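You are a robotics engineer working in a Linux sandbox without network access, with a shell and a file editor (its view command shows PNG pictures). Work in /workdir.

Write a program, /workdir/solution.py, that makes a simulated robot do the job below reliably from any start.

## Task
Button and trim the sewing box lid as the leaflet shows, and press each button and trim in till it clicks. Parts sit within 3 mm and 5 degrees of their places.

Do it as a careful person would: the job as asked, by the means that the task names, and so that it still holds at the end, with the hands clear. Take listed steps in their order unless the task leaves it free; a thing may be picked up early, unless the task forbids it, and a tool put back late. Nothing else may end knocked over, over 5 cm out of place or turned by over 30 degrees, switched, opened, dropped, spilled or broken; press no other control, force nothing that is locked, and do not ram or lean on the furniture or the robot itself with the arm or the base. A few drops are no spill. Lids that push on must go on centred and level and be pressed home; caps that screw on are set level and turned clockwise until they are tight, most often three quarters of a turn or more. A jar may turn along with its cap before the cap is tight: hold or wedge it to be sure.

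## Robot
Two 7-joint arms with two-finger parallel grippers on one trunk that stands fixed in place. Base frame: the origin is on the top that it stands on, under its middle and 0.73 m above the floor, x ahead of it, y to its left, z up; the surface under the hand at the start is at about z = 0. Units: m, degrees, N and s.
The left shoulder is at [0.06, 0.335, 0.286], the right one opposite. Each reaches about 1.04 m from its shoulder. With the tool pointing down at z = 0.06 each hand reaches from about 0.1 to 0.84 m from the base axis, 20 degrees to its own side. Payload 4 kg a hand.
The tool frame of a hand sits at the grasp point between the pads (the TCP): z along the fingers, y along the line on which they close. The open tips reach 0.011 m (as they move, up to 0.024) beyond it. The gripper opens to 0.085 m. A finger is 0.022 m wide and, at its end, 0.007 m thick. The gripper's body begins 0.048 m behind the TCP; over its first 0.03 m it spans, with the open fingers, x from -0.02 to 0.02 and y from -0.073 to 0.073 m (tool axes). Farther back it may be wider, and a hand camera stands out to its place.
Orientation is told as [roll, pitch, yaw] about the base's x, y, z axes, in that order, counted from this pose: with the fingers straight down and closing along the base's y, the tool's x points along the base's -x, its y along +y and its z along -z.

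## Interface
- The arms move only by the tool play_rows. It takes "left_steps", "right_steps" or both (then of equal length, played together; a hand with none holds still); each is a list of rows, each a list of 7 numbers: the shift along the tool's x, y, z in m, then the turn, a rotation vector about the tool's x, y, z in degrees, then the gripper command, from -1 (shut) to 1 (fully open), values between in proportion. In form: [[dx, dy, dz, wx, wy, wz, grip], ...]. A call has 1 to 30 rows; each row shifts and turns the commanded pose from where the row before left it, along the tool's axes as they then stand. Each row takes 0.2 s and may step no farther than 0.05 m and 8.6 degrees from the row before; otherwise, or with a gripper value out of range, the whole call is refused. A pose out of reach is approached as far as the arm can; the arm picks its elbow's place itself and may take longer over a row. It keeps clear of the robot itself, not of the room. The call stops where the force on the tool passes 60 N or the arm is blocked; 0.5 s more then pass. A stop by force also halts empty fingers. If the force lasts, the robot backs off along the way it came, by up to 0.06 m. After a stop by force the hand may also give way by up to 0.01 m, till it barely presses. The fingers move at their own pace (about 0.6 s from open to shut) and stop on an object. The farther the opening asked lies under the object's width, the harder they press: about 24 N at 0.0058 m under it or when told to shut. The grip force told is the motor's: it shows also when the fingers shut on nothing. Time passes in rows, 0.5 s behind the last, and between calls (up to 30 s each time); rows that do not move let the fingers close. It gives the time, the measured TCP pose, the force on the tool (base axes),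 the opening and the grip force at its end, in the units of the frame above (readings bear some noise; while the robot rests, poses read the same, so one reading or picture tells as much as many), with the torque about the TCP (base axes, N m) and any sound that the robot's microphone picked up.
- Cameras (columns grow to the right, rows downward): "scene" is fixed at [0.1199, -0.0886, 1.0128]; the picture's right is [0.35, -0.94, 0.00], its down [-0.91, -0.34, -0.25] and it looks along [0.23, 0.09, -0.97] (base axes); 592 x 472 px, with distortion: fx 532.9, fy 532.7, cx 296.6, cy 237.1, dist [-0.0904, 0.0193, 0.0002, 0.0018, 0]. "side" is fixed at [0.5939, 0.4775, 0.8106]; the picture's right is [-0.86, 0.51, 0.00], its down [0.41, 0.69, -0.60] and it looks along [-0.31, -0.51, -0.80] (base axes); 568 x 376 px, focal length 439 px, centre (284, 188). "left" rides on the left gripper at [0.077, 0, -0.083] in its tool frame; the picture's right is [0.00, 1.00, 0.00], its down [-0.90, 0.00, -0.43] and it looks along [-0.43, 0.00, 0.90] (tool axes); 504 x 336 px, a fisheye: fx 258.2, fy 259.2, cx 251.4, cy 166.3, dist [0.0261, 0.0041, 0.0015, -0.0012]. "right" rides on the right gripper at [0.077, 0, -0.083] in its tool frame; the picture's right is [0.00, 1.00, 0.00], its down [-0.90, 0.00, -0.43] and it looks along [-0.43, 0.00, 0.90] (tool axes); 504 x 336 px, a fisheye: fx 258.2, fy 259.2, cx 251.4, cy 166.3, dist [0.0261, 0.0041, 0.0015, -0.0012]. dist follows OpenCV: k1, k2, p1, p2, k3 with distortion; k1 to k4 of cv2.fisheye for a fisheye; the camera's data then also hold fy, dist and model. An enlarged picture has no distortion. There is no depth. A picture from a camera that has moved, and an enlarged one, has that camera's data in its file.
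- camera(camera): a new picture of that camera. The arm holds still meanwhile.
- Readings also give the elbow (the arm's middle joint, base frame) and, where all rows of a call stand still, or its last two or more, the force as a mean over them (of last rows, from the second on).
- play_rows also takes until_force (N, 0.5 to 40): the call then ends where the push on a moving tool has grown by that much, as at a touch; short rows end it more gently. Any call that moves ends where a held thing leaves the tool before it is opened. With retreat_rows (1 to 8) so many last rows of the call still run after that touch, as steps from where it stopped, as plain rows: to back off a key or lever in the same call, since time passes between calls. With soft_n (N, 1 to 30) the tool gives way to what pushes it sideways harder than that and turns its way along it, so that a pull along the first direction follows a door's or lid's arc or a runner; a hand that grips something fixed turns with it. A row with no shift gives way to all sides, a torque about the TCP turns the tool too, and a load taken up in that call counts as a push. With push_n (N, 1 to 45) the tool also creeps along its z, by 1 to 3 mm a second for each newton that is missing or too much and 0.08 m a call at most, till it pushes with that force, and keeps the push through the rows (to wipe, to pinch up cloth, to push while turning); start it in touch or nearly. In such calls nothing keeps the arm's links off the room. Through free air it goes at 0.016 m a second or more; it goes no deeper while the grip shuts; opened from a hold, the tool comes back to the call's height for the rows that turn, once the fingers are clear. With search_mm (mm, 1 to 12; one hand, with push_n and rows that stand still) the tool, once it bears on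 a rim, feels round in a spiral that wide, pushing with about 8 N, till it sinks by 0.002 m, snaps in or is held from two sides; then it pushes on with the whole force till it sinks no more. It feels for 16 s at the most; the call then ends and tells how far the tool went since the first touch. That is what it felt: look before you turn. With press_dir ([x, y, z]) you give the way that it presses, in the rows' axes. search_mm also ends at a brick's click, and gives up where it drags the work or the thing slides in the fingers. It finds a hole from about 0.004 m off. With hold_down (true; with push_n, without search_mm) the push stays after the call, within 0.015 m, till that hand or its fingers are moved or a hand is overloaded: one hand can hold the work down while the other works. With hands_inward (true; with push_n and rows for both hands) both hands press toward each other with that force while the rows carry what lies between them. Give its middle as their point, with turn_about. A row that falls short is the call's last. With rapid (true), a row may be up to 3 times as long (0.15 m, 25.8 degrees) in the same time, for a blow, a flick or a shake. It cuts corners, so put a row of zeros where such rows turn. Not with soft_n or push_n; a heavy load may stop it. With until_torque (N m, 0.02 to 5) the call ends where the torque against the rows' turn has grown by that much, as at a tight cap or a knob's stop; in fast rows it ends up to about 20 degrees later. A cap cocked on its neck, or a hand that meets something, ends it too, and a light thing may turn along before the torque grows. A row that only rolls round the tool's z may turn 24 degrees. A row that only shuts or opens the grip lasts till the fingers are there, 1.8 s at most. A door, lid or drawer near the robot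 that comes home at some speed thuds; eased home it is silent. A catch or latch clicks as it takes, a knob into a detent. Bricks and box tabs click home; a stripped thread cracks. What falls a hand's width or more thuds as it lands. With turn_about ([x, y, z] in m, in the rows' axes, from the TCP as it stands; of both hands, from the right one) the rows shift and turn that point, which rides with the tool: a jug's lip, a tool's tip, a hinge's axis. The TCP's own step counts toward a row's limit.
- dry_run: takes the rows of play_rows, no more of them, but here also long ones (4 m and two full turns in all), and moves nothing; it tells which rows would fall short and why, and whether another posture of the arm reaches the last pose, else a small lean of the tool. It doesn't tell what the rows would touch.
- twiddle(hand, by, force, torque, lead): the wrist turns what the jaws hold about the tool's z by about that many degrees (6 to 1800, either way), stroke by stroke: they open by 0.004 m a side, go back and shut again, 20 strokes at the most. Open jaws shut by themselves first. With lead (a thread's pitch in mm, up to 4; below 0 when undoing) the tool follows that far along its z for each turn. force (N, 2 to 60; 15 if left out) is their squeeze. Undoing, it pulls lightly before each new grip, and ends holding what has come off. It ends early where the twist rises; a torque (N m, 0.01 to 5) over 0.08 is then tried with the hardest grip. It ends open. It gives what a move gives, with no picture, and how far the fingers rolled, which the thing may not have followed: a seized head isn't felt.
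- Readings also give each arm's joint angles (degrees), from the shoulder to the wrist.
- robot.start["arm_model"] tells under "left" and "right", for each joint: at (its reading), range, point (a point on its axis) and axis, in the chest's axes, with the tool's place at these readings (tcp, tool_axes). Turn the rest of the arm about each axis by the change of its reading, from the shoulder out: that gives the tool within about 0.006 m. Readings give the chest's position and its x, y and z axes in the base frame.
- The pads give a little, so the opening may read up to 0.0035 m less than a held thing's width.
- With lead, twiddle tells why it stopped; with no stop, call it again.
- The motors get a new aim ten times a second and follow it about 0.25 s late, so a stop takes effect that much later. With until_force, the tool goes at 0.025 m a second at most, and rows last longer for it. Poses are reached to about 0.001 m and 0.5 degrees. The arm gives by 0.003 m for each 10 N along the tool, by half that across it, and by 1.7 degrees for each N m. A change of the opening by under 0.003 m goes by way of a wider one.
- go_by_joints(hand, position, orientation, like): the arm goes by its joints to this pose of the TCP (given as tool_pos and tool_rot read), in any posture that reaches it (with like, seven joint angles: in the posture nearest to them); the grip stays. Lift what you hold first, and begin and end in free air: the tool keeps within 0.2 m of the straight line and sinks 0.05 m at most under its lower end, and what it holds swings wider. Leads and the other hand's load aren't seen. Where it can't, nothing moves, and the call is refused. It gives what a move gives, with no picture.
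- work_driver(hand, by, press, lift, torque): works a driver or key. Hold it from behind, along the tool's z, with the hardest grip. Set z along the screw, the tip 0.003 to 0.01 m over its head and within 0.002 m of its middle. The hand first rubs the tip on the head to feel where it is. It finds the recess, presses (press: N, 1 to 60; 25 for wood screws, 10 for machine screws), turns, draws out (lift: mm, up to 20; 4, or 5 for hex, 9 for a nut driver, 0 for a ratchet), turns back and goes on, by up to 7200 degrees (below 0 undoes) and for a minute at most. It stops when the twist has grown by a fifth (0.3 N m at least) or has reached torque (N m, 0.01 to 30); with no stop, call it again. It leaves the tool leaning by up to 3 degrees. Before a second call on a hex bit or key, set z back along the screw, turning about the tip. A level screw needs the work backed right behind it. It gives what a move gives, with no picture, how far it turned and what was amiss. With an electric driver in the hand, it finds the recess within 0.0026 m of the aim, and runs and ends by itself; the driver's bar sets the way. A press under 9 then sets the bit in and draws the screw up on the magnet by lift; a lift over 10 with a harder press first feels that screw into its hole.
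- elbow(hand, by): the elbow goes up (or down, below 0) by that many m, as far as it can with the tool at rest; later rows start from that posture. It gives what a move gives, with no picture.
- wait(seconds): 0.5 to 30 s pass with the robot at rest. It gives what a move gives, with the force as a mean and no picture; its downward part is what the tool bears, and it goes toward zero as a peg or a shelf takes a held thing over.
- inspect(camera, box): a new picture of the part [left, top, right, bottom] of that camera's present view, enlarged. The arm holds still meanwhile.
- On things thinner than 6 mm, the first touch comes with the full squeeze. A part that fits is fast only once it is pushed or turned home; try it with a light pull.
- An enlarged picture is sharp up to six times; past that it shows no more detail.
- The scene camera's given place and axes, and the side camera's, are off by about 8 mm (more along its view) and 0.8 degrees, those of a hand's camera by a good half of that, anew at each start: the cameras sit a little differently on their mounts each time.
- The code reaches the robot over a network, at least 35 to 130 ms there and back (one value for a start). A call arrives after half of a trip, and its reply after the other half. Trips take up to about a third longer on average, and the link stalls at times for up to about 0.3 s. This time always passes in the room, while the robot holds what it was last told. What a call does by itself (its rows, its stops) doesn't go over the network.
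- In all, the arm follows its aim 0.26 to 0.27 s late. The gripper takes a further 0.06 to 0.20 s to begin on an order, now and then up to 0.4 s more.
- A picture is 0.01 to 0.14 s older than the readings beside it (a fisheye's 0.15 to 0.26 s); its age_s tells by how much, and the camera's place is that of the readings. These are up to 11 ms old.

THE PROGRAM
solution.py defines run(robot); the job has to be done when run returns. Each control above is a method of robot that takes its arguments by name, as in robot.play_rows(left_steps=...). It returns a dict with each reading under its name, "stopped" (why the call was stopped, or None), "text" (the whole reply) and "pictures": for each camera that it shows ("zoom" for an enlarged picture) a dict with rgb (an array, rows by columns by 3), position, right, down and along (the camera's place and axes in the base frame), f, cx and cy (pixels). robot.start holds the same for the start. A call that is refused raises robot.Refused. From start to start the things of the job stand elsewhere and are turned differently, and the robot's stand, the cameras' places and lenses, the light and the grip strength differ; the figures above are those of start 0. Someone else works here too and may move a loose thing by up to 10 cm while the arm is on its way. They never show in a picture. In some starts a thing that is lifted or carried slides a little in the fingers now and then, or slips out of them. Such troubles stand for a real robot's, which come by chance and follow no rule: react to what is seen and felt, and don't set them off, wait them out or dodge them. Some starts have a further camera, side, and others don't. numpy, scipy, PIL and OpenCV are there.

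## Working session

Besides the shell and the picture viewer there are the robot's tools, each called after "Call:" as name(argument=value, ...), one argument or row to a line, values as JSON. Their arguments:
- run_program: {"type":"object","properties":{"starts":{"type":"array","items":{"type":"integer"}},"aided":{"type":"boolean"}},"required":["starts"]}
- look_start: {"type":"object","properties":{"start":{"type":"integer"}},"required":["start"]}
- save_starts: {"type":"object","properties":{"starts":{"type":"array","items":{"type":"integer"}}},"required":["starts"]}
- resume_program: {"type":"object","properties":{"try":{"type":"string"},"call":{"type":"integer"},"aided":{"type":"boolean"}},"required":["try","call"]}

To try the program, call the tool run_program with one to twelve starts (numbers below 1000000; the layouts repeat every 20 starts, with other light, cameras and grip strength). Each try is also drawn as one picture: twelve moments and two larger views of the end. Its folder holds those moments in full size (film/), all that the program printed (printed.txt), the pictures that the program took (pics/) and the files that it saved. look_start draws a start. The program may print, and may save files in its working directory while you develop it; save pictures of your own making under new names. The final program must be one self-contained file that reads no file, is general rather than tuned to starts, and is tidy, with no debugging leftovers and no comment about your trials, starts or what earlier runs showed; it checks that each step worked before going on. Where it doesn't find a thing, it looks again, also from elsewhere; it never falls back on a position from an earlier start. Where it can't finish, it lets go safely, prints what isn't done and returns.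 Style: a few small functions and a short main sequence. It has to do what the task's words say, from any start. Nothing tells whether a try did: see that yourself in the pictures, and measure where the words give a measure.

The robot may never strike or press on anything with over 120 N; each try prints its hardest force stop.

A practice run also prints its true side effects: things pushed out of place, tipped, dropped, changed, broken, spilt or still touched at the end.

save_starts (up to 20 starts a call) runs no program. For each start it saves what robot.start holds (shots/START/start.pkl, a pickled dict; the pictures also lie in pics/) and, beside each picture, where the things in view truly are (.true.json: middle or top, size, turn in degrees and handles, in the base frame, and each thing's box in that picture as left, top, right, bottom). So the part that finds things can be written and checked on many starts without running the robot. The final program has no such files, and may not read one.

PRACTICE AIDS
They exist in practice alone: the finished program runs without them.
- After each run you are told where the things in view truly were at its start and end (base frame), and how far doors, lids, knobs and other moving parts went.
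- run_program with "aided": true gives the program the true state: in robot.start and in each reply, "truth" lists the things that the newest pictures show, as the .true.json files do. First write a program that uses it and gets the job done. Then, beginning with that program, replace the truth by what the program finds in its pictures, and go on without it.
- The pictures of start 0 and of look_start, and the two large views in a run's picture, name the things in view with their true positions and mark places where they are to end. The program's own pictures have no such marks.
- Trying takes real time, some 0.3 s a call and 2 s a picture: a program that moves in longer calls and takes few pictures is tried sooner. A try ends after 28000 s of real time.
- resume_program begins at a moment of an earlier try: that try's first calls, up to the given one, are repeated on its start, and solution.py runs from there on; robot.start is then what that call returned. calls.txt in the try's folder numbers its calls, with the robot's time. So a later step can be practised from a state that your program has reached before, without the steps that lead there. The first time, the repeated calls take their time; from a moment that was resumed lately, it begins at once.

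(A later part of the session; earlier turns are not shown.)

View /workdir/dev/m0.png

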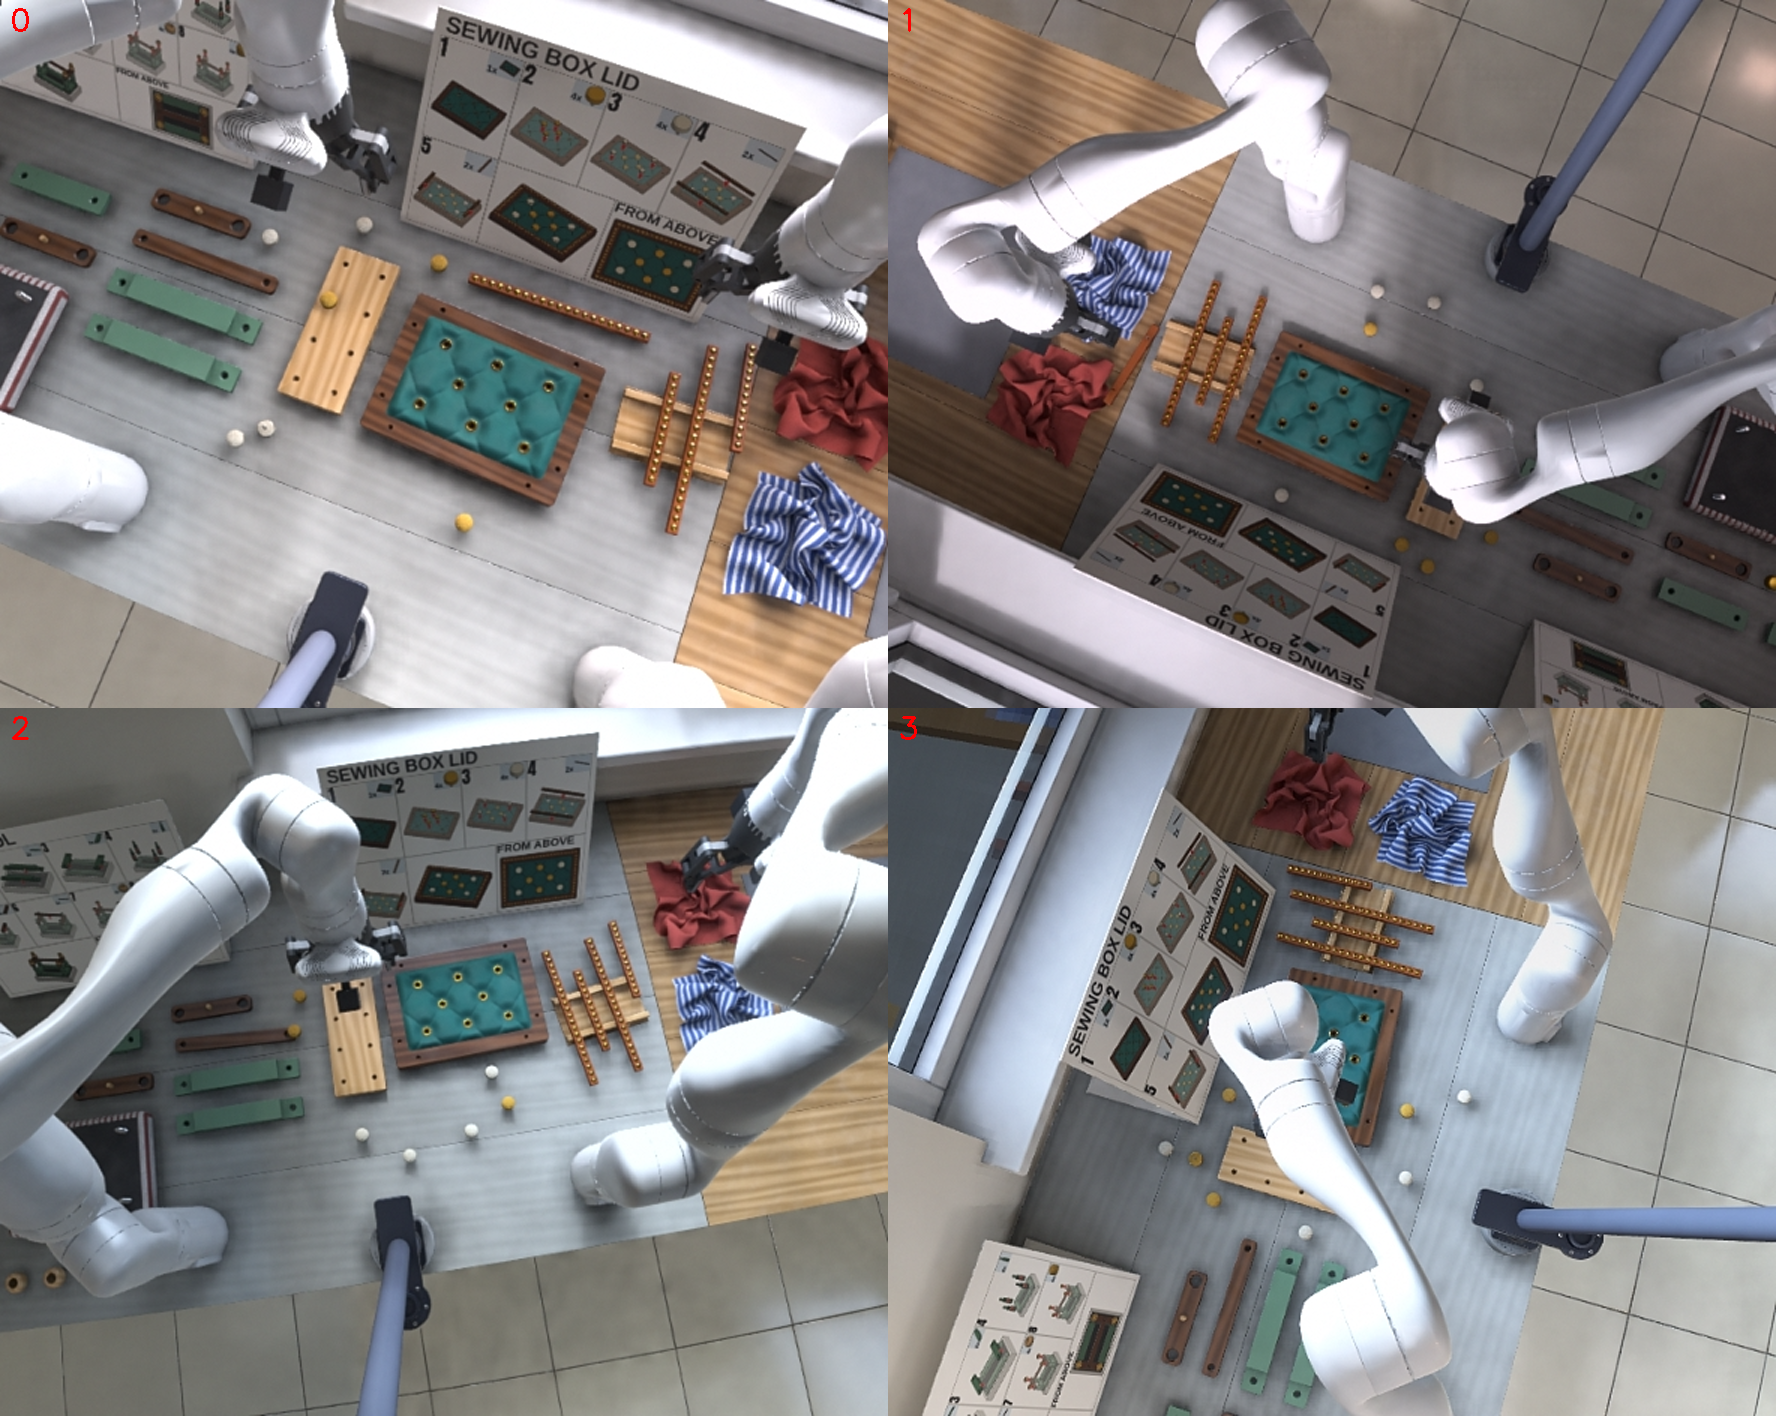

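```bash
cd /workdir && cat > dev/truth.py <<'E'
import json,glob
def things(s, base='shots'):
    out={}
    for f in glob.glob(f'/workdir/{base}/{s}/pics/000_*.true.json'):
        for t in json.load(open(f))['things']:
            out[(t['name'],tuple(t.get('centre',t.get('top',[0]))))]=t
    return [out[k] for k in sorted(out)]
if __name__=='__main__':
    ab={'cream covered button':'C','yellow covered button':'Y','long nailhead trim':'L','short nailhead trim':'S','tufted sewing box lid':'lid','trim rest':'rest','button block':'block','tufted lid leaflet':'leaf'}
    for s in range(20):
        print('--',s)
        T=things(s)
        for grp in (('lid','rest','block','leaf'),('C','Y'),('L','S')):
            print('  ','; '.join(f"{ab[t['name']]} {int(t['centre'][0]*1000)},{int(t['centre'][1]*1000)},{int(t['centre'][2]*1000)}"+(f" y{t['yaw']:.0f}" if grp[0]!='C' else '')+(f" T{t['tilt']}" if t['tilt'] else '') for t in T if ab.get(t['name']) in grp))
        o=[t for t in T if t['name'] not in ab]
        if o: print(o)
E
python3 dev/truth.py
```

```text
-- 0
   block 356,135,10 y-90; rest 376,-314,8 y-86; leaf 625,-90,133 y-90; lid 335,-70,19 y87
   C 176,203,14; C 202,174,14 T180; C 439,271,14; C 499,159,14; Y 180,-100,14; Y 383,161,20; Y 483,46,14; Y 593,163,14
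   L 378,-334,17 y4; L 483,-121,10 y-89; S 375,-294,17 y-86; S 451,-382,14 y95 T5
-- 1
   block 356,35,10 y-90; leaf 630,-194,133 y-90; lid 356,-175,19 y-90
   C 124,-96,14; C 143,-188,14; C 223,17,14; C 503,-201,14; Y 204,-174,14; Y 436,127,14; Y 500,2,14; Y 516,52,14
   L 347,-345,17 y4; L 353,-425,17 y4; S 350,-385,17 y-86; S 406,-510,10 y81 T180
[{'name': 'cross stretcher', 'centre': [0.381, 0.245, 0.006], 'size': [0.212, 0.024, 0.011], 'yaw': -90.0, 'tilt': 0, 'foot_top_z': [0.0, 0.011], 'box': [361, 106, 475, 134]}]
-- 2
   block 356,35,10 y-90; lid 380,-157,19 y-88
   C 136,-31,14; C 160,-135,14; C 181,41,14; C 251,-185,14; Y 196,-203,14; Y 374,134,14; Y 435,119,14; Y 534,46,14
   L 326,-332,17 y9; L 338,-411,17 y9; S 332,-371,17 y-81; S 415,-449,14 y-87 T5
[{'name': 'blue remnant', 'centre': [0.31, -0.61, 0.013], 'corners': [[0.234, -0.691, 0.001], [0.364, -0.701, 0.001], [0.371, -0.531, 0.001], [0.208, -0.528, 0.005]], 'top_z': 0.046, 'own_corners': [[0.208, -0.528, 0.005], [0.234, -0.691, 0.001], [0.364, -0.701, 0.001], [0.371, -0.531, 0.001]], 'lies_open': 0.38, 'box': [-53, 29, 6, 146]}, {'name': 'red remnant', 'centre': [0.506, -0.609, 0.013], 'corners': [[0.416, -0.666, 0.003], [0.579, -0.697, 0.001], [0.598, -0.536, 0.009], [0.417, -0.533, 0.03]], 'top_z': 0.04, 'own_corners': [[0.442, -0.546, 0.001], [0.416, -0.666, 0.003], [0.566, -0.694, 0.001], [0.598, -0.536, 0.009]], 'lies_open': 0.39, 'box': [-39, 144, 20, 224]}]
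-- 3
   block 354,21,10 y-90; lid 348,-174,19 y-86
   C 123,-169,14; C 178,-19,14; C 303,105,14; C 551,43,14; Y 204,-122,14; Y 453,98,14; Y 481,-66,14; Y 502,45,14 T180
   L 366,-425,17 y0; L 366,-345,17 y0; S 366,-385,17 y-90; S 436,-471,14 y91 T5
[{'name': 'blue remnant', 'centre': [0.31, -0.61, 0.013], 'corners': [[0.234, -0.69, 0.001], [0.364, -0.7, 0.001], [0.371, -0.531, 0.001], [0.208, -0.528, 0.005]], 'top_z': 0.046, 'own_corners': [[0.208, -0.528, 0.005], [0.234, -0.69, 0.001], [0.364, -0.7, 0.001], [0.371, -0.531, 0.001]], 'lies_open': 0.38, 'box': [-53, 32, 14, 154]}, {'name': 'red remnant', 'centre': [0.506, -0.609, 0.013], 'corners': [[0.417, -0.666, 0.003], [0.579, -0.697, 0.001], [0.598, -0.535, 0.009], [0.418, -0.532, 0.03]], 'top_z': 0.04, 'own_corners': [[0.442, -0.546, 0.001], [0.417, -0.666, 0.003], [0.566, -0.694, 0.001], [0.598, -0.535, 0.009]], 'lies_open': 0.39, 'box': [-33, 154, 32, 237]}]
-- 4
   rest 387,-359,8 y-92; leaf 625,-140,133 y-90; lid 353,-130,19 y-92
   C 98,1,14; C 118,-79,14; C 162,135,14; C 491,-38,14; Y 221,22,14; Y 361,163,14; Y 445,173,14; Y 518,153,14
   L 386,-379,17 y-2; L 388,-299,17 y-2; S 385,-419,17 y-92; S 387,-339,17 y-92
[{'name': 'blue remnant', 'centre': [0.31, -0.56, 0.013], 'corners': [[0.234, -0.64, 0.001], [0.364, -0.65, 0.001], [0.371, -0.481, 0.001], [0.208, -0.478, 0.005]], 'top_z': 0.046, 'own_corners': [[0.208, -0.478, 0.005], [0.234, -0.64, 0.001], [0.364, -0.65, 0.001], [0.371, -0.481, 0.001]], 'lies_open': 0.38, 'box': [-43, -62, 42, 68]}]
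-- 5
   leaf 626,-224,133 y-89; lid 356,-175,19 y-90
   C 194,-51,14; C 385,-8,19 T8; C 478,-16,14; C 506,52,14; Y 109,-50,14; Y 182,-202,14; Y 204,-161,14; Y 433,-22,11 T96
   L 360,-425,17 y0; L 360,-345,17 y0; S 360,-465,17 y-90; S 360,-385,17 y-90
[{'name': 'blue remnant', 'centre': [0.31, -0.61, 0.013], 'corners': [[0.234, -0.691, 0.001], [0.364, -0.701, 0.001], [0.371, -0.531, 0.001], [0.208, -0.528, 0.005]], 'top_z': 0.046, 'own_corners': [[0.208, -0.528, 0.005], [0.234, -0.691, 0.001], [0.364, -0.701, 0.001], [0.371, -0.531, 0.001]], 'lies_open': 0.38, 'box': [-44, -55, 31, 72]}, {'name': 'red remnant', 'centre': [0.506, -0.609, 0.013], 'corners': [[0.416, -0.666, 0.003], [0.579, -0.697, 0.001], [0.598, -0.536, 0.009], [0.417, -0.533, 0.03]], 'top_z': 0.04, 'own_corners': [[0.442, -0.546, 0.001], [0.416, -0.666, 0.003], [0.566, -0.694, 0.001], [0.598, -0.536, 0.009]], 'lies_open': 0.39, 'box': [-45, 52, 24, 151]}]
-- 6
   block 356,35,10 y-90; lid 362,-181,19 y-88
   C 173,-129,14; C 193,-186,14; C 365,177,14; C 431,-22,14; Y 169,-83,14; Y 199,58,14; Y 501,97,14; Y 546,70,14
   L 355,-348,17 y3; L 359,-428,17 y3; S 357,-388,17 y-87; S 360,-468,17 y-87
[{'name': 'blue remnant', 'centre': [0.31, -0.61, 0.013], 'corners': [[0.234, -0.691, 0.001], [0.364, -0.701, 0.001], [0.371, -0.531, 0.001], [0.208, -0.528, 0.005]], 'top_z': 0.046, 'own_corners': [[0.208, -0.528, 0.005], [0.234, -0.691, 0.001], [0.364, -0.701, 0.001], [0.371, -0.531, 0.001]], 'lies_open': 0.38, 'box': [-53, 25, 8, 143]}, {'name': 'red remnant', 'centre': [0.506, -0.609, 0.013], 'corners': [[0.416, -0.666, 0.003], [0.579, -0.697, 0.001], [0.598, -0.536, 0.009], [0.417, -0.533, 0.03]], 'top_z': 0.04, 'own_corners': [[0.442, -0.546, 0.001], [0.416, -0.666, 0.003], [0.566, -0.694, 0.001], [0.598, -0.536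, 0.009]], 'lies_open': 0.39, 'box': [-38, 140, 22, 222]}]
-- 7
   rest 384,-309,8 y-88; leaf 625,-90,133 y-90; lid 356,-75,19 y-90
   C 76,49,14; C 162,-17,14; C 210,87,14; C 484,85,14; Y 273,200,14; Y 373,192,14 T134; Y 492,-161,14; Y 506,216,14
   L 382,-249,17 y2; L 384,-329,17 y2; S 383,-289,17 y-88; S 385,-369,17 y-88
[{'name': 'red remnant', 'centre': [0.506, -0.509, 0.013], 'corners': [[0.417, -0.566, 0.003], [0.579, -0.597, 0.001], [0.598, -0.435, 0.009], [0.418, -0.432, 0.03]], 'top_z': 0.04, 'own_corners': [[0.442, -0.446, 0.001], [0.417, -0.566, 0.003], [0.566, -0.594, 0.001], [0.598, -0.435, 0.009]], 'lies_open': 0.39, 'box': [-17, 43, 65, 148]}]
-- 8
   block 367,96,10 y-88; rest 359,-358,8 y-91; lid 356,-125,19 y-90
   C 222,-83,14; C 229,67,14; C 312,29,14; C 346,183,14 T180; Y 153,40,14; Y 435,200,14; Y 485,184,14; Y 490,-8,14
   L 358,-378,17 y-1; L 490,-170,10 y97; S 358,-418,17 y-91; S 359,-338,17 y-91
[{'name': 'red remnant', 'centre': [0.506, -0.559, 0.013], 'corners': [[0.417, -0.616, 0.003], [0.579, -0.647, 0.001], [0.598, -0.485, 0.009], [0.418, -0.482, 0.03]], 'top_z': 0.04, 'own_corners': [[0.442, -0.496, 0.001], [0.417, -0.616, 0.003], [0.566, -0.644, 0.001], [0.598, -0.485, 0.009]], 'lies_open': 0.39, 'box': [-33, 145, 31, 229]}]
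-- 9
   block 344,71,10 y-89; lid 356,-175,19 y-90
   C 177,6,14; C 386,-31,11 T90; C 484,-214,14; C 485,-167,14; Y 229,-85,14; Y 436,144,14; Y 501,-41,14; Y 551,78,14
   L 353,-426,17 y-2; L 356,-346,17 y-2; S 286,-477,14 y96 T5; S 355,-386,17 y-92
[{'name': 'blue remnant', 'centre': [0.31, -0.61, 0.013], 'corners': [[0.234, -0.69, 0.001], [0.364, -0.7, 0.001], [0.371, -0.531, 0.001], [0.208, -0.528, 0.005]], 'top_z': 0.046, 'own_corners': [[0.208, -0.528, 0.005], [0.234, -0.69, 0.001], [0.364, -0.7, 0.001], [0.371, -0.531, 0.001]], 'lies_open': 0.38, 'box': [-48, 26, 30, 144]}, {'name': 'red remnant', 'centre': [0.506, -0.609, 0.013], 'corners': [[0.417, -0.666, 0.003], [0.579, -0.697, 0.001], [0.598, -0.535, 0.009], [0.418, -0.532, 0.03]], 'top_z': 0.04, 'own_corners': [[0.442, -0.546, 0.001], [0.417, -0.666, 0.003], [0.566, -0.694, 0.001], [0.598, -0.535, 0.009]], 'lies_open': 0.39, 'box': [-20, 140, 43, 221]}]
-- 10
   leaf 623,-202,133 y-90; lid 363,-179,19 y-88
   C 223,-151,14; C 408,-31,10 T90; C 488,-55,14; C 546,94,14; Y 153,-95,14; Y 158,-48,14; Y 161,63,14; Y 226,31,14
   L 356,-425,17 y0; L 356,-345,17 y0; S 265,-482,13 y111 T4; S 356,-385,17 y-90
[{'name': 'blue remnant', 'centre': [0.31, -0.61, 0.013], 'corners': [[0.234, -0.69, 0.001], [0.364, -0.7, 0.001], [0.371, -0.531, 0.001], [0.208, -0.528, 0.005]], 'top_z': 0.046, 'own_corners': [[0.208, -0.528, 0.005], [0.234, -0.69, 0.001], [0.364, -0.7, 0.001], [0.371, -0.531, 0.001]], 'lies_open': 0.38, 'box': [-43, -35, 13, 69]}, {'name': 'red remnant', 'centre': [0.506, -0.609, 0.013], 'corners': [[0.417, -0.666, 0.003], [0.579, -0.697, 0.001], [0.598, -0.535, 0.009], [0.418, -0.532, 0.03]], 'top_z': 0.04, 'own_corners': [[0.442, -0.546, 0.001], [0.417, -0.666, 0.003], [0.566, -0.694, 0.001], [0.598, -0.535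, 0.009]], 'lies_open': 0.39, 'box': [-53, 50, 17, 154]}]
-- 11
   block 356,35,10 y-90; rest 354,-399,8 y-86; leaf 621,-166,133 y-91; lid 356,-175,19 y-90
   C 131,-6,14; C 215,-39,14; C 393,174,14; C 492,-99,14; Y 181,-84,14; Y 214,-201,14; Y 490,-2,14; Y 578,118,14
   L 351,-339,17 y4; L 356,-419,17 y4; S 353,-379,17 y-86; S 358,-459,17 y-86
-- 12
   leaf 626,-217,133 y-90; lid 356,-175,19 y-90
   C 99,-67,14; C 202,-57,14; C 207,-5,14; C 490,-62,14; Y 105,52,14; Y 299,-31,14 T180; Y 503,120,14; Y 529,71,14
   L 324,-350,17 y2; L 327,-430,17 y2; S 237,-486,13 y105 T4; S 333,-390,17 y-97
[{'name': 'blue remnant', 'centre': [0.31, -0.61, 0.013], 'corners': [[0.234, -0.691, 0.001], [0.364, -0.701, 0.001], [0.371, -0.531, 0.001], [0.208, -0.528, 0.005]], 'top_z': 0.046, 'own_corners': [[0.208, -0.528, 0.005], [0.234, -0.691, 0.001], [0.364, -0.701, 0.001], [0.371, -0.531, 0.001]], 'lies_open': 0.38, 'box': [-45, -53, 36, 74]}, {'name': 'red remnant', 'centre': [0.506, -0.609, 0.013], 'corners': [[0.416, -0.666, 0.003], [0.579, -0.697, 0.001], [0.598, -0.536, 0.009], [0.417, -0.533, 0.03]], 'top_z': 0.04, 'own_corners': [[0.442, -0.546, 0.001], [0.416, -0.666, 0.003], [0.566, -0.694, 0.001], [0.598, -0.536, 0.009]], 'lies_open': 0.39, 'box': [-40, 51, 30, 150]}]
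-- 13
   rest 380,-309,8 y-89; leaf 627,-93,133 y-89; lid 355,-74,19 y-89
   C 138,5,14; C 441,223,14; C 484,-154,14; C 491,-11,14; Y 124,59,14; Y 185,147,14; Y 215,-59,14; Y 386,261,13 T17
   L 379,-249,17 y1; L 380,-329,17 y1; S 380,-289,17 y-89; S 381,-369,17 y-89
[{'name': 'red remnant', 'centre': [0.506, -0.509, 0.013], 'corners': [[0.417, -0.566, 0.003], [0.579, -0.597, 0.001], [0.598, -0.435, 0.009], [0.418, -0.432, 0.03]], 'top_z': 0.04, 'own_corners': [[0.442, -0.446, 0.001], [0.417, -0.566, 0.003], [0.566, -0.594, 0.001], [0.598, -0.435, 0.009]], 'lies_open': 0.39, 'box': [-44, 42, 33, 152]}]
-- 14
   leaf 625,-90,133 y-90; lid 356,-75,19 y-90
   C 110,-60,14; C 187,-28,14; C 221,-120,14; C 486,14,14; Y 197,198,14; Y 383,210,14; Y 431,243,14; Y 495,67,14
   L 371,-322,17 y-2; L 373,-242,17 y-2; S 359,-415,10 y96 T180; S 372,-282,17 y-92
[{'name': 'blue remnant', 'centre': [0.31, -0.51, 0.013], 'corners': [[0.234, -0.59, 0.001], [0.364, -0.6, 0.001], [0.371, -0.431, 0.001], [0.209, -0.426, 0.004]], 'top_z': 0.046, 'own_corners': [[0.209, -0.426, 0.004], [0.234, -0.59, 0.001], [0.364, -0.6, 0.001], [0.371, -0.431, 0.001]], 'lies_open': 0.38, 'box': [-43, -77, 63, 67]}, {'name': 'red remnant', 'centre': [0.506, -0.509, 0.013], 'corners': [[0.417, -0.566, 0.003], [0.579, -0.597, 0.001], [0.598, -0.435, 0.009], [0.418, -0.432, 0.03]], 'top_z': 0.04, 'own_corners': [[0.442, -0.446, 0.001], [0.417, -0.566, 0.003], [0.566, -0.594, 0.001], [0.598, -0.435, 0.009]], 'lies_open': 0.39, 'box': [-30, 37, 52, 148]}]
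-- 15
   block 356,135,10 y-90; rest 374,-312,8 y-90; leaf 631,-138,133 y-90; lid 356,-75,19 y-90
   C 127,-28,14; C 433,250,14; C 496,-103,14; C 507,181,14; Y 128,108,14; Y 485,9,14; Y 488,-54,14; Y 620,117,14
   L 373,-252,17 y0; L 374,-332,17 y0; S 374,-372,17 y-90; S 374,-292,17 y-90
-- 16
   rest 384,-297,8 y-83; leaf 628,-100,133 y-91; lid 350,-58,19 y-91
   C 156,-49,14; C 363,202,14; C 495,90,14; C 505,160,14; Y 162,156,14; Y 209,76,14; Y 424,216,14; Y 505,289,14
   L 376,-237,17 y7; L 386,-317,17 y7; S 381,-277,17 y-83; S 419,-409,10 y-99 T180
[{'name': 'red remnant', 'centre': [0.506, -0.509, 0.013], 'corners': [[0.417, -0.566, 0.003], [0.579, -0.597, 0.001], [0.598, -0.435, 0.009], [0.417, -0.432, 0.029]], 'top_z': 0.04, 'own_corners': [[0.443, -0.447, 0.001], [0.417, -0.566, 0.003], [0.566, -0.594, 0.001], [0.598, -0.435, 0.009]], 'lies_open': 0.39, 'box': [-39, 44, 33, 146]}]
-- 17
   block 356,135,10 y-90; lid 357,-71,19 y-86
   C 104,8,14; C 273,204,14; C 461,257,14; C 490,-5,14; Y 177,178,14; Y 200,-141,14; Y 490,45,14; Y 507,187,14
   L 371,-320,17 y-3; L 375,-241,17 y-3; S 370,-360,17 y-93; S 373,-280,17 y-93
[{'name': 'blue remnant', 'centre': [0.31, -0.51, 0.013], 'corners': [[0.234, -0.59, 0.001], [0.364, -0.6, 0.001], [0.371, -0.431, 0.001], [0.208, -0.428, 0.005]], 'top_z': 0.046, 'own_corners': [[0.208, -0.428, 0.005], [0.234, -0.59, 0.001], [0.364, -0.6, 0.001], [0.371, -0.431, 0.001]], 'lies_open': 0.38, 'box': [-50, -12, 16, 113]}, {'name': 'red remnant', 'centre': [0.506, -0.509, 0.013], 'corners': [[0.417, -0.566, 0.003], [0.579, -0.597, 0.001], [0.598, -0.435, 0.009], [0.418, -0.432, 0.03]], 'top_z': 0.04, 'own_corners': [[0.442, -0.446, 0.001], [0.417, -0.566, 0.003], [0.566, -0.594, 0.001], [0.598, -0.435, 0.009]], 'lies_open': 0.39, 'box':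 [-42, 103, 19, 189]}]
-- 18
   rest 356,-405,8 y-90; lid 354,-175,19 y-92
   C 155,-114,14; C 400,105,14; C 480,-161,14; C 486,-116,14; Y 202,5,14; Y 343,96,14; Y 364,161,14; Y 517,107,14
   L 356,-425,17 y0; L 356,-345,17 y0; S 356,-465,17 y-90; S 356,-385,17 y-90
[{'name': 'blue remnant', 'centre': [0.31, -0.61, 0.013], 'corners': [[0.234, -0.691, 0.001], [0.364, -0.701, 0.001], [0.371, -0.531, 0.001], [0.208, -0.528, 0.005]], 'top_z': 0.046, 'own_corners': [[0.208, -0.528, 0.005], [0.234, -0.691, 0.001], [0.364, -0.701, 0.001], [0.371, -0.531, 0.001]], 'lies_open': 0.38, 'box': [-35, 33, 33, 136]}, {'name': 'red remnant', 'centre': [0.506, -0.609, 0.013], 'corners': [[0.416, -0.666, 0.003], [0.579, -0.697, 0.001], [0.598, -0.536, 0.009], [0.417, -0.533, 0.03]], 'top_z': 0.04, 'own_corners': [[0.442, -0.546, 0.001], [0.416, -0.666, 0.003], [0.566, -0.694, 0.001], [0.598, -0.536, 0.009]], 'lies_open': 0.39, 'box': [-11, 132, 44, 204]}]
-- 19
   leaf 617,-192,133 y-92; lid 356,-175,19 y-90
   C 160,34,8 T58; C 435,119,14; C 470,172,14; C 479,-166,14; Y 102,-56,14; Y 204,-183,14; Y 210,-110,14; Y 480,-25,14
   L 334,-343,17 y5; L 341,-423,17 y5; S 337,-383,17 y-85; S 344,-463,17 y-85
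[{'name': 'blue remnant', 'centre': [0.31, -0.61, 0.013], 'corners': [[0.234, -0.691, 0.001], [0.364, -0.701, 0.001], [0.371, -0.531, 0.001], [0.208, -0.528, 0.005]], 'top_z': 0.046, 'own_corners': [[0.208, -0.528, 0.005], [0.234, -0.691, 0.001], [0.364, -0.701, 0.001], [0.371, -0.531, 0.001]], 'lies_open': 0.38, 'box': [-44, -59, 42, 71]}, {'name': 'red remnant', 'centre': [0.506, -0.609, 0.013], 'corners': [[0.416, -0.666, 0.003], [0.579, -0.697, 0.001], [0.598, -0.536, 0.009], [0.417, -0.533, 0.03]], 'top_z': 0.04, 'own_corners': [[0.442, -0.546, 0.001], [0.416, -0.666, 0.003], [0.566, -0.694, 0.001], [0.598, -0.536, 0.009]], 'lies_open': 0.39, 'box': [-38, 47, 35, 148]}]
```

```bash
cd /workdir && cat > solution.py <<'E'
import numpy as np
def run(robot):
    for box in ([266,4,406,116],[380,40,540,160],[260,90,400,200],[380,120,490,215],[235,190,410,340],[400,220,520,360],[145,272,195,305],[180,160,280,280]):
        r=robot.inspect(camera='scene',box=box)
        print({k:(v if k!='rgb' else v.shape) for k,v in r['pictures']['zoom'].items()})
    r=robot.inspect(camera='side',box=[350,225,410,265])
    r=robot.inspect(camera='side',box=[125,95,235,170])
    r=robot.inspect(camera='left',box=[230,40,350,160])
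    print({k:(v if k!='rgb' else v.shape) for k,v in r['pictures']['zoom'].items()})
    print(r['text'])
    print(r.keys())
    r=robot.camera(camera='left')
    print(r['text'])
    r=robot.play_rows(left_steps=[[0,0,0.01,0,0,0,1]])
    print(r['text']); print(r['pictures'].keys())
    print([a for a in dir(robot) if not a.startswith('_')])
E
```

```text
(no output)
```

Call:
run_program(
  starts=[0],
  aided=true,
)

```text
start 0: the program ran to its end; ended at 2 s after 13 calls; force stops 0; side effects: none; picture: runs/002_start0/film.png
truly, at the start (base frame, m): tufted sewing box lid middle [0.335, -0.07, 0.019], turned 87.0 degrees; cream covered button middle [0.176, 0.203, 0.014], turned -100.0 degrees; yellow covered button middle [0.18, -0.1, 0.014], turned -174.0 degrees; cream covered button middle [0.439, 0.271, 0.014], turned -32.0 degrees; cream covered button middle [0.202, 0.174, 0.014], turned 15.0 degrees; yellow covered button middle [0.593, 0.163, 0.014], turned -102.0 degrees; cream covered button middle [0.499, 0.159, 0.014], turned -20.0 degrees; yellow covered button middle [0.483, 0.046, 0.014], turned 143.0 degrees; yellow covered button middle [0.383, 0.161, 0.02], turned -90.0 degrees; long nailhead trim middle [0.483, -0.121, 0.01], turned -89.0 degrees; long nailhead trim middle [0.378, -0.334, 0.017], turned 4.0 degrees; short nailhead trim middle [0.375, -0.294, 0.017], turned -86.0 degrees; short nailhead trim middle [0.451, -0.382, 0.014], turned 95.0 degrees; trim rest middle [0.376, -0.314, 0.008], turned -86.0 degrees; button block middle [0.356, 0.135, 0.01], turned -90.0 degrees; tufted lid leaflet middle [0.625, -0.09, 0.133], turned -90.0 degrees
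truly, at the end (base frame, m): tufted sewing box lid middle [0.335, -0.07, 0.019], turned 87.0 degrees; cream covered button middle [0.176, 0.203, 0.014], turned -100.0 degrees; yellow covered button middle [0.18, -0.1, 0.014], turned -174.0 degrees; cream covered button middle [0.439, 0.271, 0.014], turned -32.0 degrees; cream covered button middle [0.202, 0.174, 0.014], turned 15.0 degrees; yellow covered button middle [0.593, 0.163, 0.014], turned -102.0 degrees; cream covered button middle [0.499, 0.159, 0.014], turned -20.0 degrees; yellow covered button middle [0.483, 0.046, 0.014], turned 143.0 degrees; yellow covered button middle [0.383, 0.161, 0.02], turned -90.0 degrees; long nailhead trim middle [0.483, -0.121, 0.01], turned -89.0 degrees; long nailhead trim middle [0.378, -0.334, 0.017], turned 4.0 degrees; short nailhead trim middle [0.375, -0.294, 0.017], turned -86.0 degrees; short nailhead trim middle [0.451, -0.382, 0.014], turned 95.0 degrees; trim rest middle [0.376, -0.314, 0.008], turned -86.0 degrees; button block middle [0.356, 0.135, 0.01], turned -90.0 degrees; tufted lid leaflet middle [0.625, -0.09, 0.133], turned -90.0 degrees
tion': array([ 0.1199, -0.0886,  1.0128]), 'right': array([ 0.3459, -0.9383,  0.    ]), 'down': array([-0.9089, -0.335 , -0.2484]), 'along': array([ 0.2331,  0.0859, -0.9687]), 'f': 2621.9, 'cx': -392.3, 'cy': 585.2, 'age_s': 0.077, 'rgb': (476, 592, 3)}
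{'position': array([ 0.1199, -0.0886,  1.0128]), 'right': array([ 0.3459, -0.9383,  0.    ]), 'down': array([-0.9089, -0.335 , -0.2484]), 'along': array([ 0.2331,  0.0859, -0.9687]), 'f': 1680.8, 'cx': 213.8, 'cy': 149.2, 'age_s': 0.06, 'rgb': (476, 592, 3)}
{'position': array([ 0.1199, -0.0886,  1.0128]), 'right': array([ 0.3459, -0.9383,  0.    ]), 'down': array([-0.9089, -0.335 , -0.2484]), 'along': array([ 0.2331,  0.0859, -0.9687]), 'f': 1778.6, 'cx': -256.6, 'cy': 57.8, 'age_s': 0.053, 'rgb': (476, 592, 3)}
{'position': array([ 0.1199, -0.0886,  1.0128]), 'right': array([ 0.3459, -0.9383,  0.    ]), 'down': array([-0.9089, -0.335 , -0.2484]), 'along': array([ 0.2331,  0.0859, -0.9687]), 'f': 6178.8, 'cx': 1775.9, 'cy': -362.9, 'age_s': 0.046, 'rgb': (476, 592, 3)}
{'position': array([ 0.1199, -0.0886,  1.0128]), 'right': array([ 0.3459, -0.9383,  0.    ]), 'down': array([-0.9089, -0.335 , -0.2484]), 'along': array([ 0.2331,  0.0859, -0.9687]), 'f': 2098.6, 'cx': 560.0, 'cy': 306.0, 'age_s': 0.096, 'rgb': (476, 592, 3)}
{'position': array([0.3594, 0.1468, 0.3848]), 'right': array([-0.0024,  1.    ,  0.0022]), 'down': array([0.9032, 0.0013, 0.4293]), 'along': array([ 0.4293,  0.003 , -0.9032]), 'f': 953.2, 'cx': 87.7, 'cy': 527.3, 'age_s': 0.181, 'rgb': (504, 504, 3)}
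3.69 times; it has an f, cx and cy of its own
dict_keys(['stopped', 'text', '3.69 times; it has an f, cx and cy of its own', 'truth', 'pictures'])
taken
time_s: 1.4
left_tool_pos: [0.4357, 0.1463, 0.2914]
left_tool_rot: [0.0, 0.1, 0.0]
left_ft_force: [0.2, 0.1, 0.7]
left_torque: [0.02, -0.01, 0.03]
left_gripper_width: 0.0853
left_finger_force: 0.0
left_joint angles: [-0.9, 20.2, -37.4, 89.3, 12.5, 74.8, 141.8]
left_elbow: [0.2011, 0.3405, 0.6812]
right_tool_pos: [0.4581, -0.2928, 0.2737]
right_tool_rot: [0.0, -0.1, 0.0]
right_ft_force: [0.3, 0.1, -1.2]
right_torque: [-0.05, -0.02, 0.02]
right_gripper_width: 0.0854
right_finger_force: 0.0
right_joint angles: [-43.7, 40.5, -86.5, 94.5, 40.7, 84.3, 133.4]
right_elbow: [0.2467, -0.5255, 0.6116]
left joints allow a turn about the tool's z of: [80.0, -340.0]
chest position: [-0.0001, 0.0, 0.2857]
chest axes: [[1.0, 0.0, 0.0], [0.0, 1.0, 0.0], [0.0, 0.0, 1.0]]
dict_keys([])
['Refused', 'start']
```

```bash
cd /workdir && ls runs/002_start0 runs/002_start0/*/; cat runs/002_start0/calls.txt; cat > dev/mont.py <<'E'
import sys, cv2, numpy as np
def mont(files,out,cols=2,h=None,label=False):
    ims=[cv2.imread(f) if isinstance(f,str) else f for f in files]
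    if h: ims=[cv2.resize(i,(int(i.shape[1]*h/i.shape[0]),h),interpolation=cv2.INTER_AREA if h<i.shape[0] else cv2.INTER_CUBIC) for i in ims]
    H=max(i.shape[0] for i in ims);W=max(i.shape[1] for i in ims)
    rows=(len(ims)+cols-1)//cols
    M=np.zeros((rows*H,cols*W,3),np.uint8)
    for k,i in enumerate(ims):
        M[k//cols*H:k//cols*H+i.shape[0],k%cols*W:k%cols*W+i.shape[1]]=i
        if label and isinstance(files[k],str): cv2.putText(M,files[k].split('/')[-1][:-4],(k%cols*W+3,k//cols*H+14),0,0.5,(0,0,255),1)
    cv2.imwrite(out,M)
if __name__=='__main__':
    mont(sys.argv[4:],sys.argv[1],int(sys.argv[2]),int(sys.argv[3]),True)
E
python3 dev/mont.py dev/a.png 2 0 $(ls runs/002_start0/pics/*zoom*.png | head -4);python3 dev/mont.py dev/b.png 3 0 $(ls runs/002_start0/pics/*zoom*.png | tail -n +5| head -6)
```

```text
runs/002_start0:
calls.txt
film
film.png
pics
printed.txt
solution.py

runs/002_start0/film/:
00_0s.png
01_0s.png
02_0s.png
03_0s.png
04_0s.png
05_0s.png
06_2s.png
07_2s.png
08_2s.png
09_2s.png
10_2s.png
11_2s.png

runs/002_start0/pics/:
000_left.json
000_left.png
000_right.json
000_right.png
000_scene.json
000_scene.png
000_side.json
000_side.png
001_zoom.json
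001_zoom.png
002_zoom.json
002_zoom.png
003_zoom.json
003_zoom.png
004_zoom.json
004_zoom.png
005_zoom.json
005_zoom.png
006_zoom.json
006_zoom.png
007_zoom.json
007_zoom.png
008_zoom.json
008_zoom.png
009_zoom.json
009_zoom.png
010_zoom.json
010_zoom.png
011_zoom.json
011_zoom.png
012_left.json
012_left.png
1 0.1 s inspect
2 0.1 s inspect
3 0.2 s inspect
4 0.2 s inspect
5 0.3 s inspect
6 0.3 s inspect
7 0.4 s inspect
8 0.5 s inspect
9 0.5 s inspect
10 0.6 s inspect
11 0.6 s inspect
12 0.7 s camera
13 1.4 s play_rows
```

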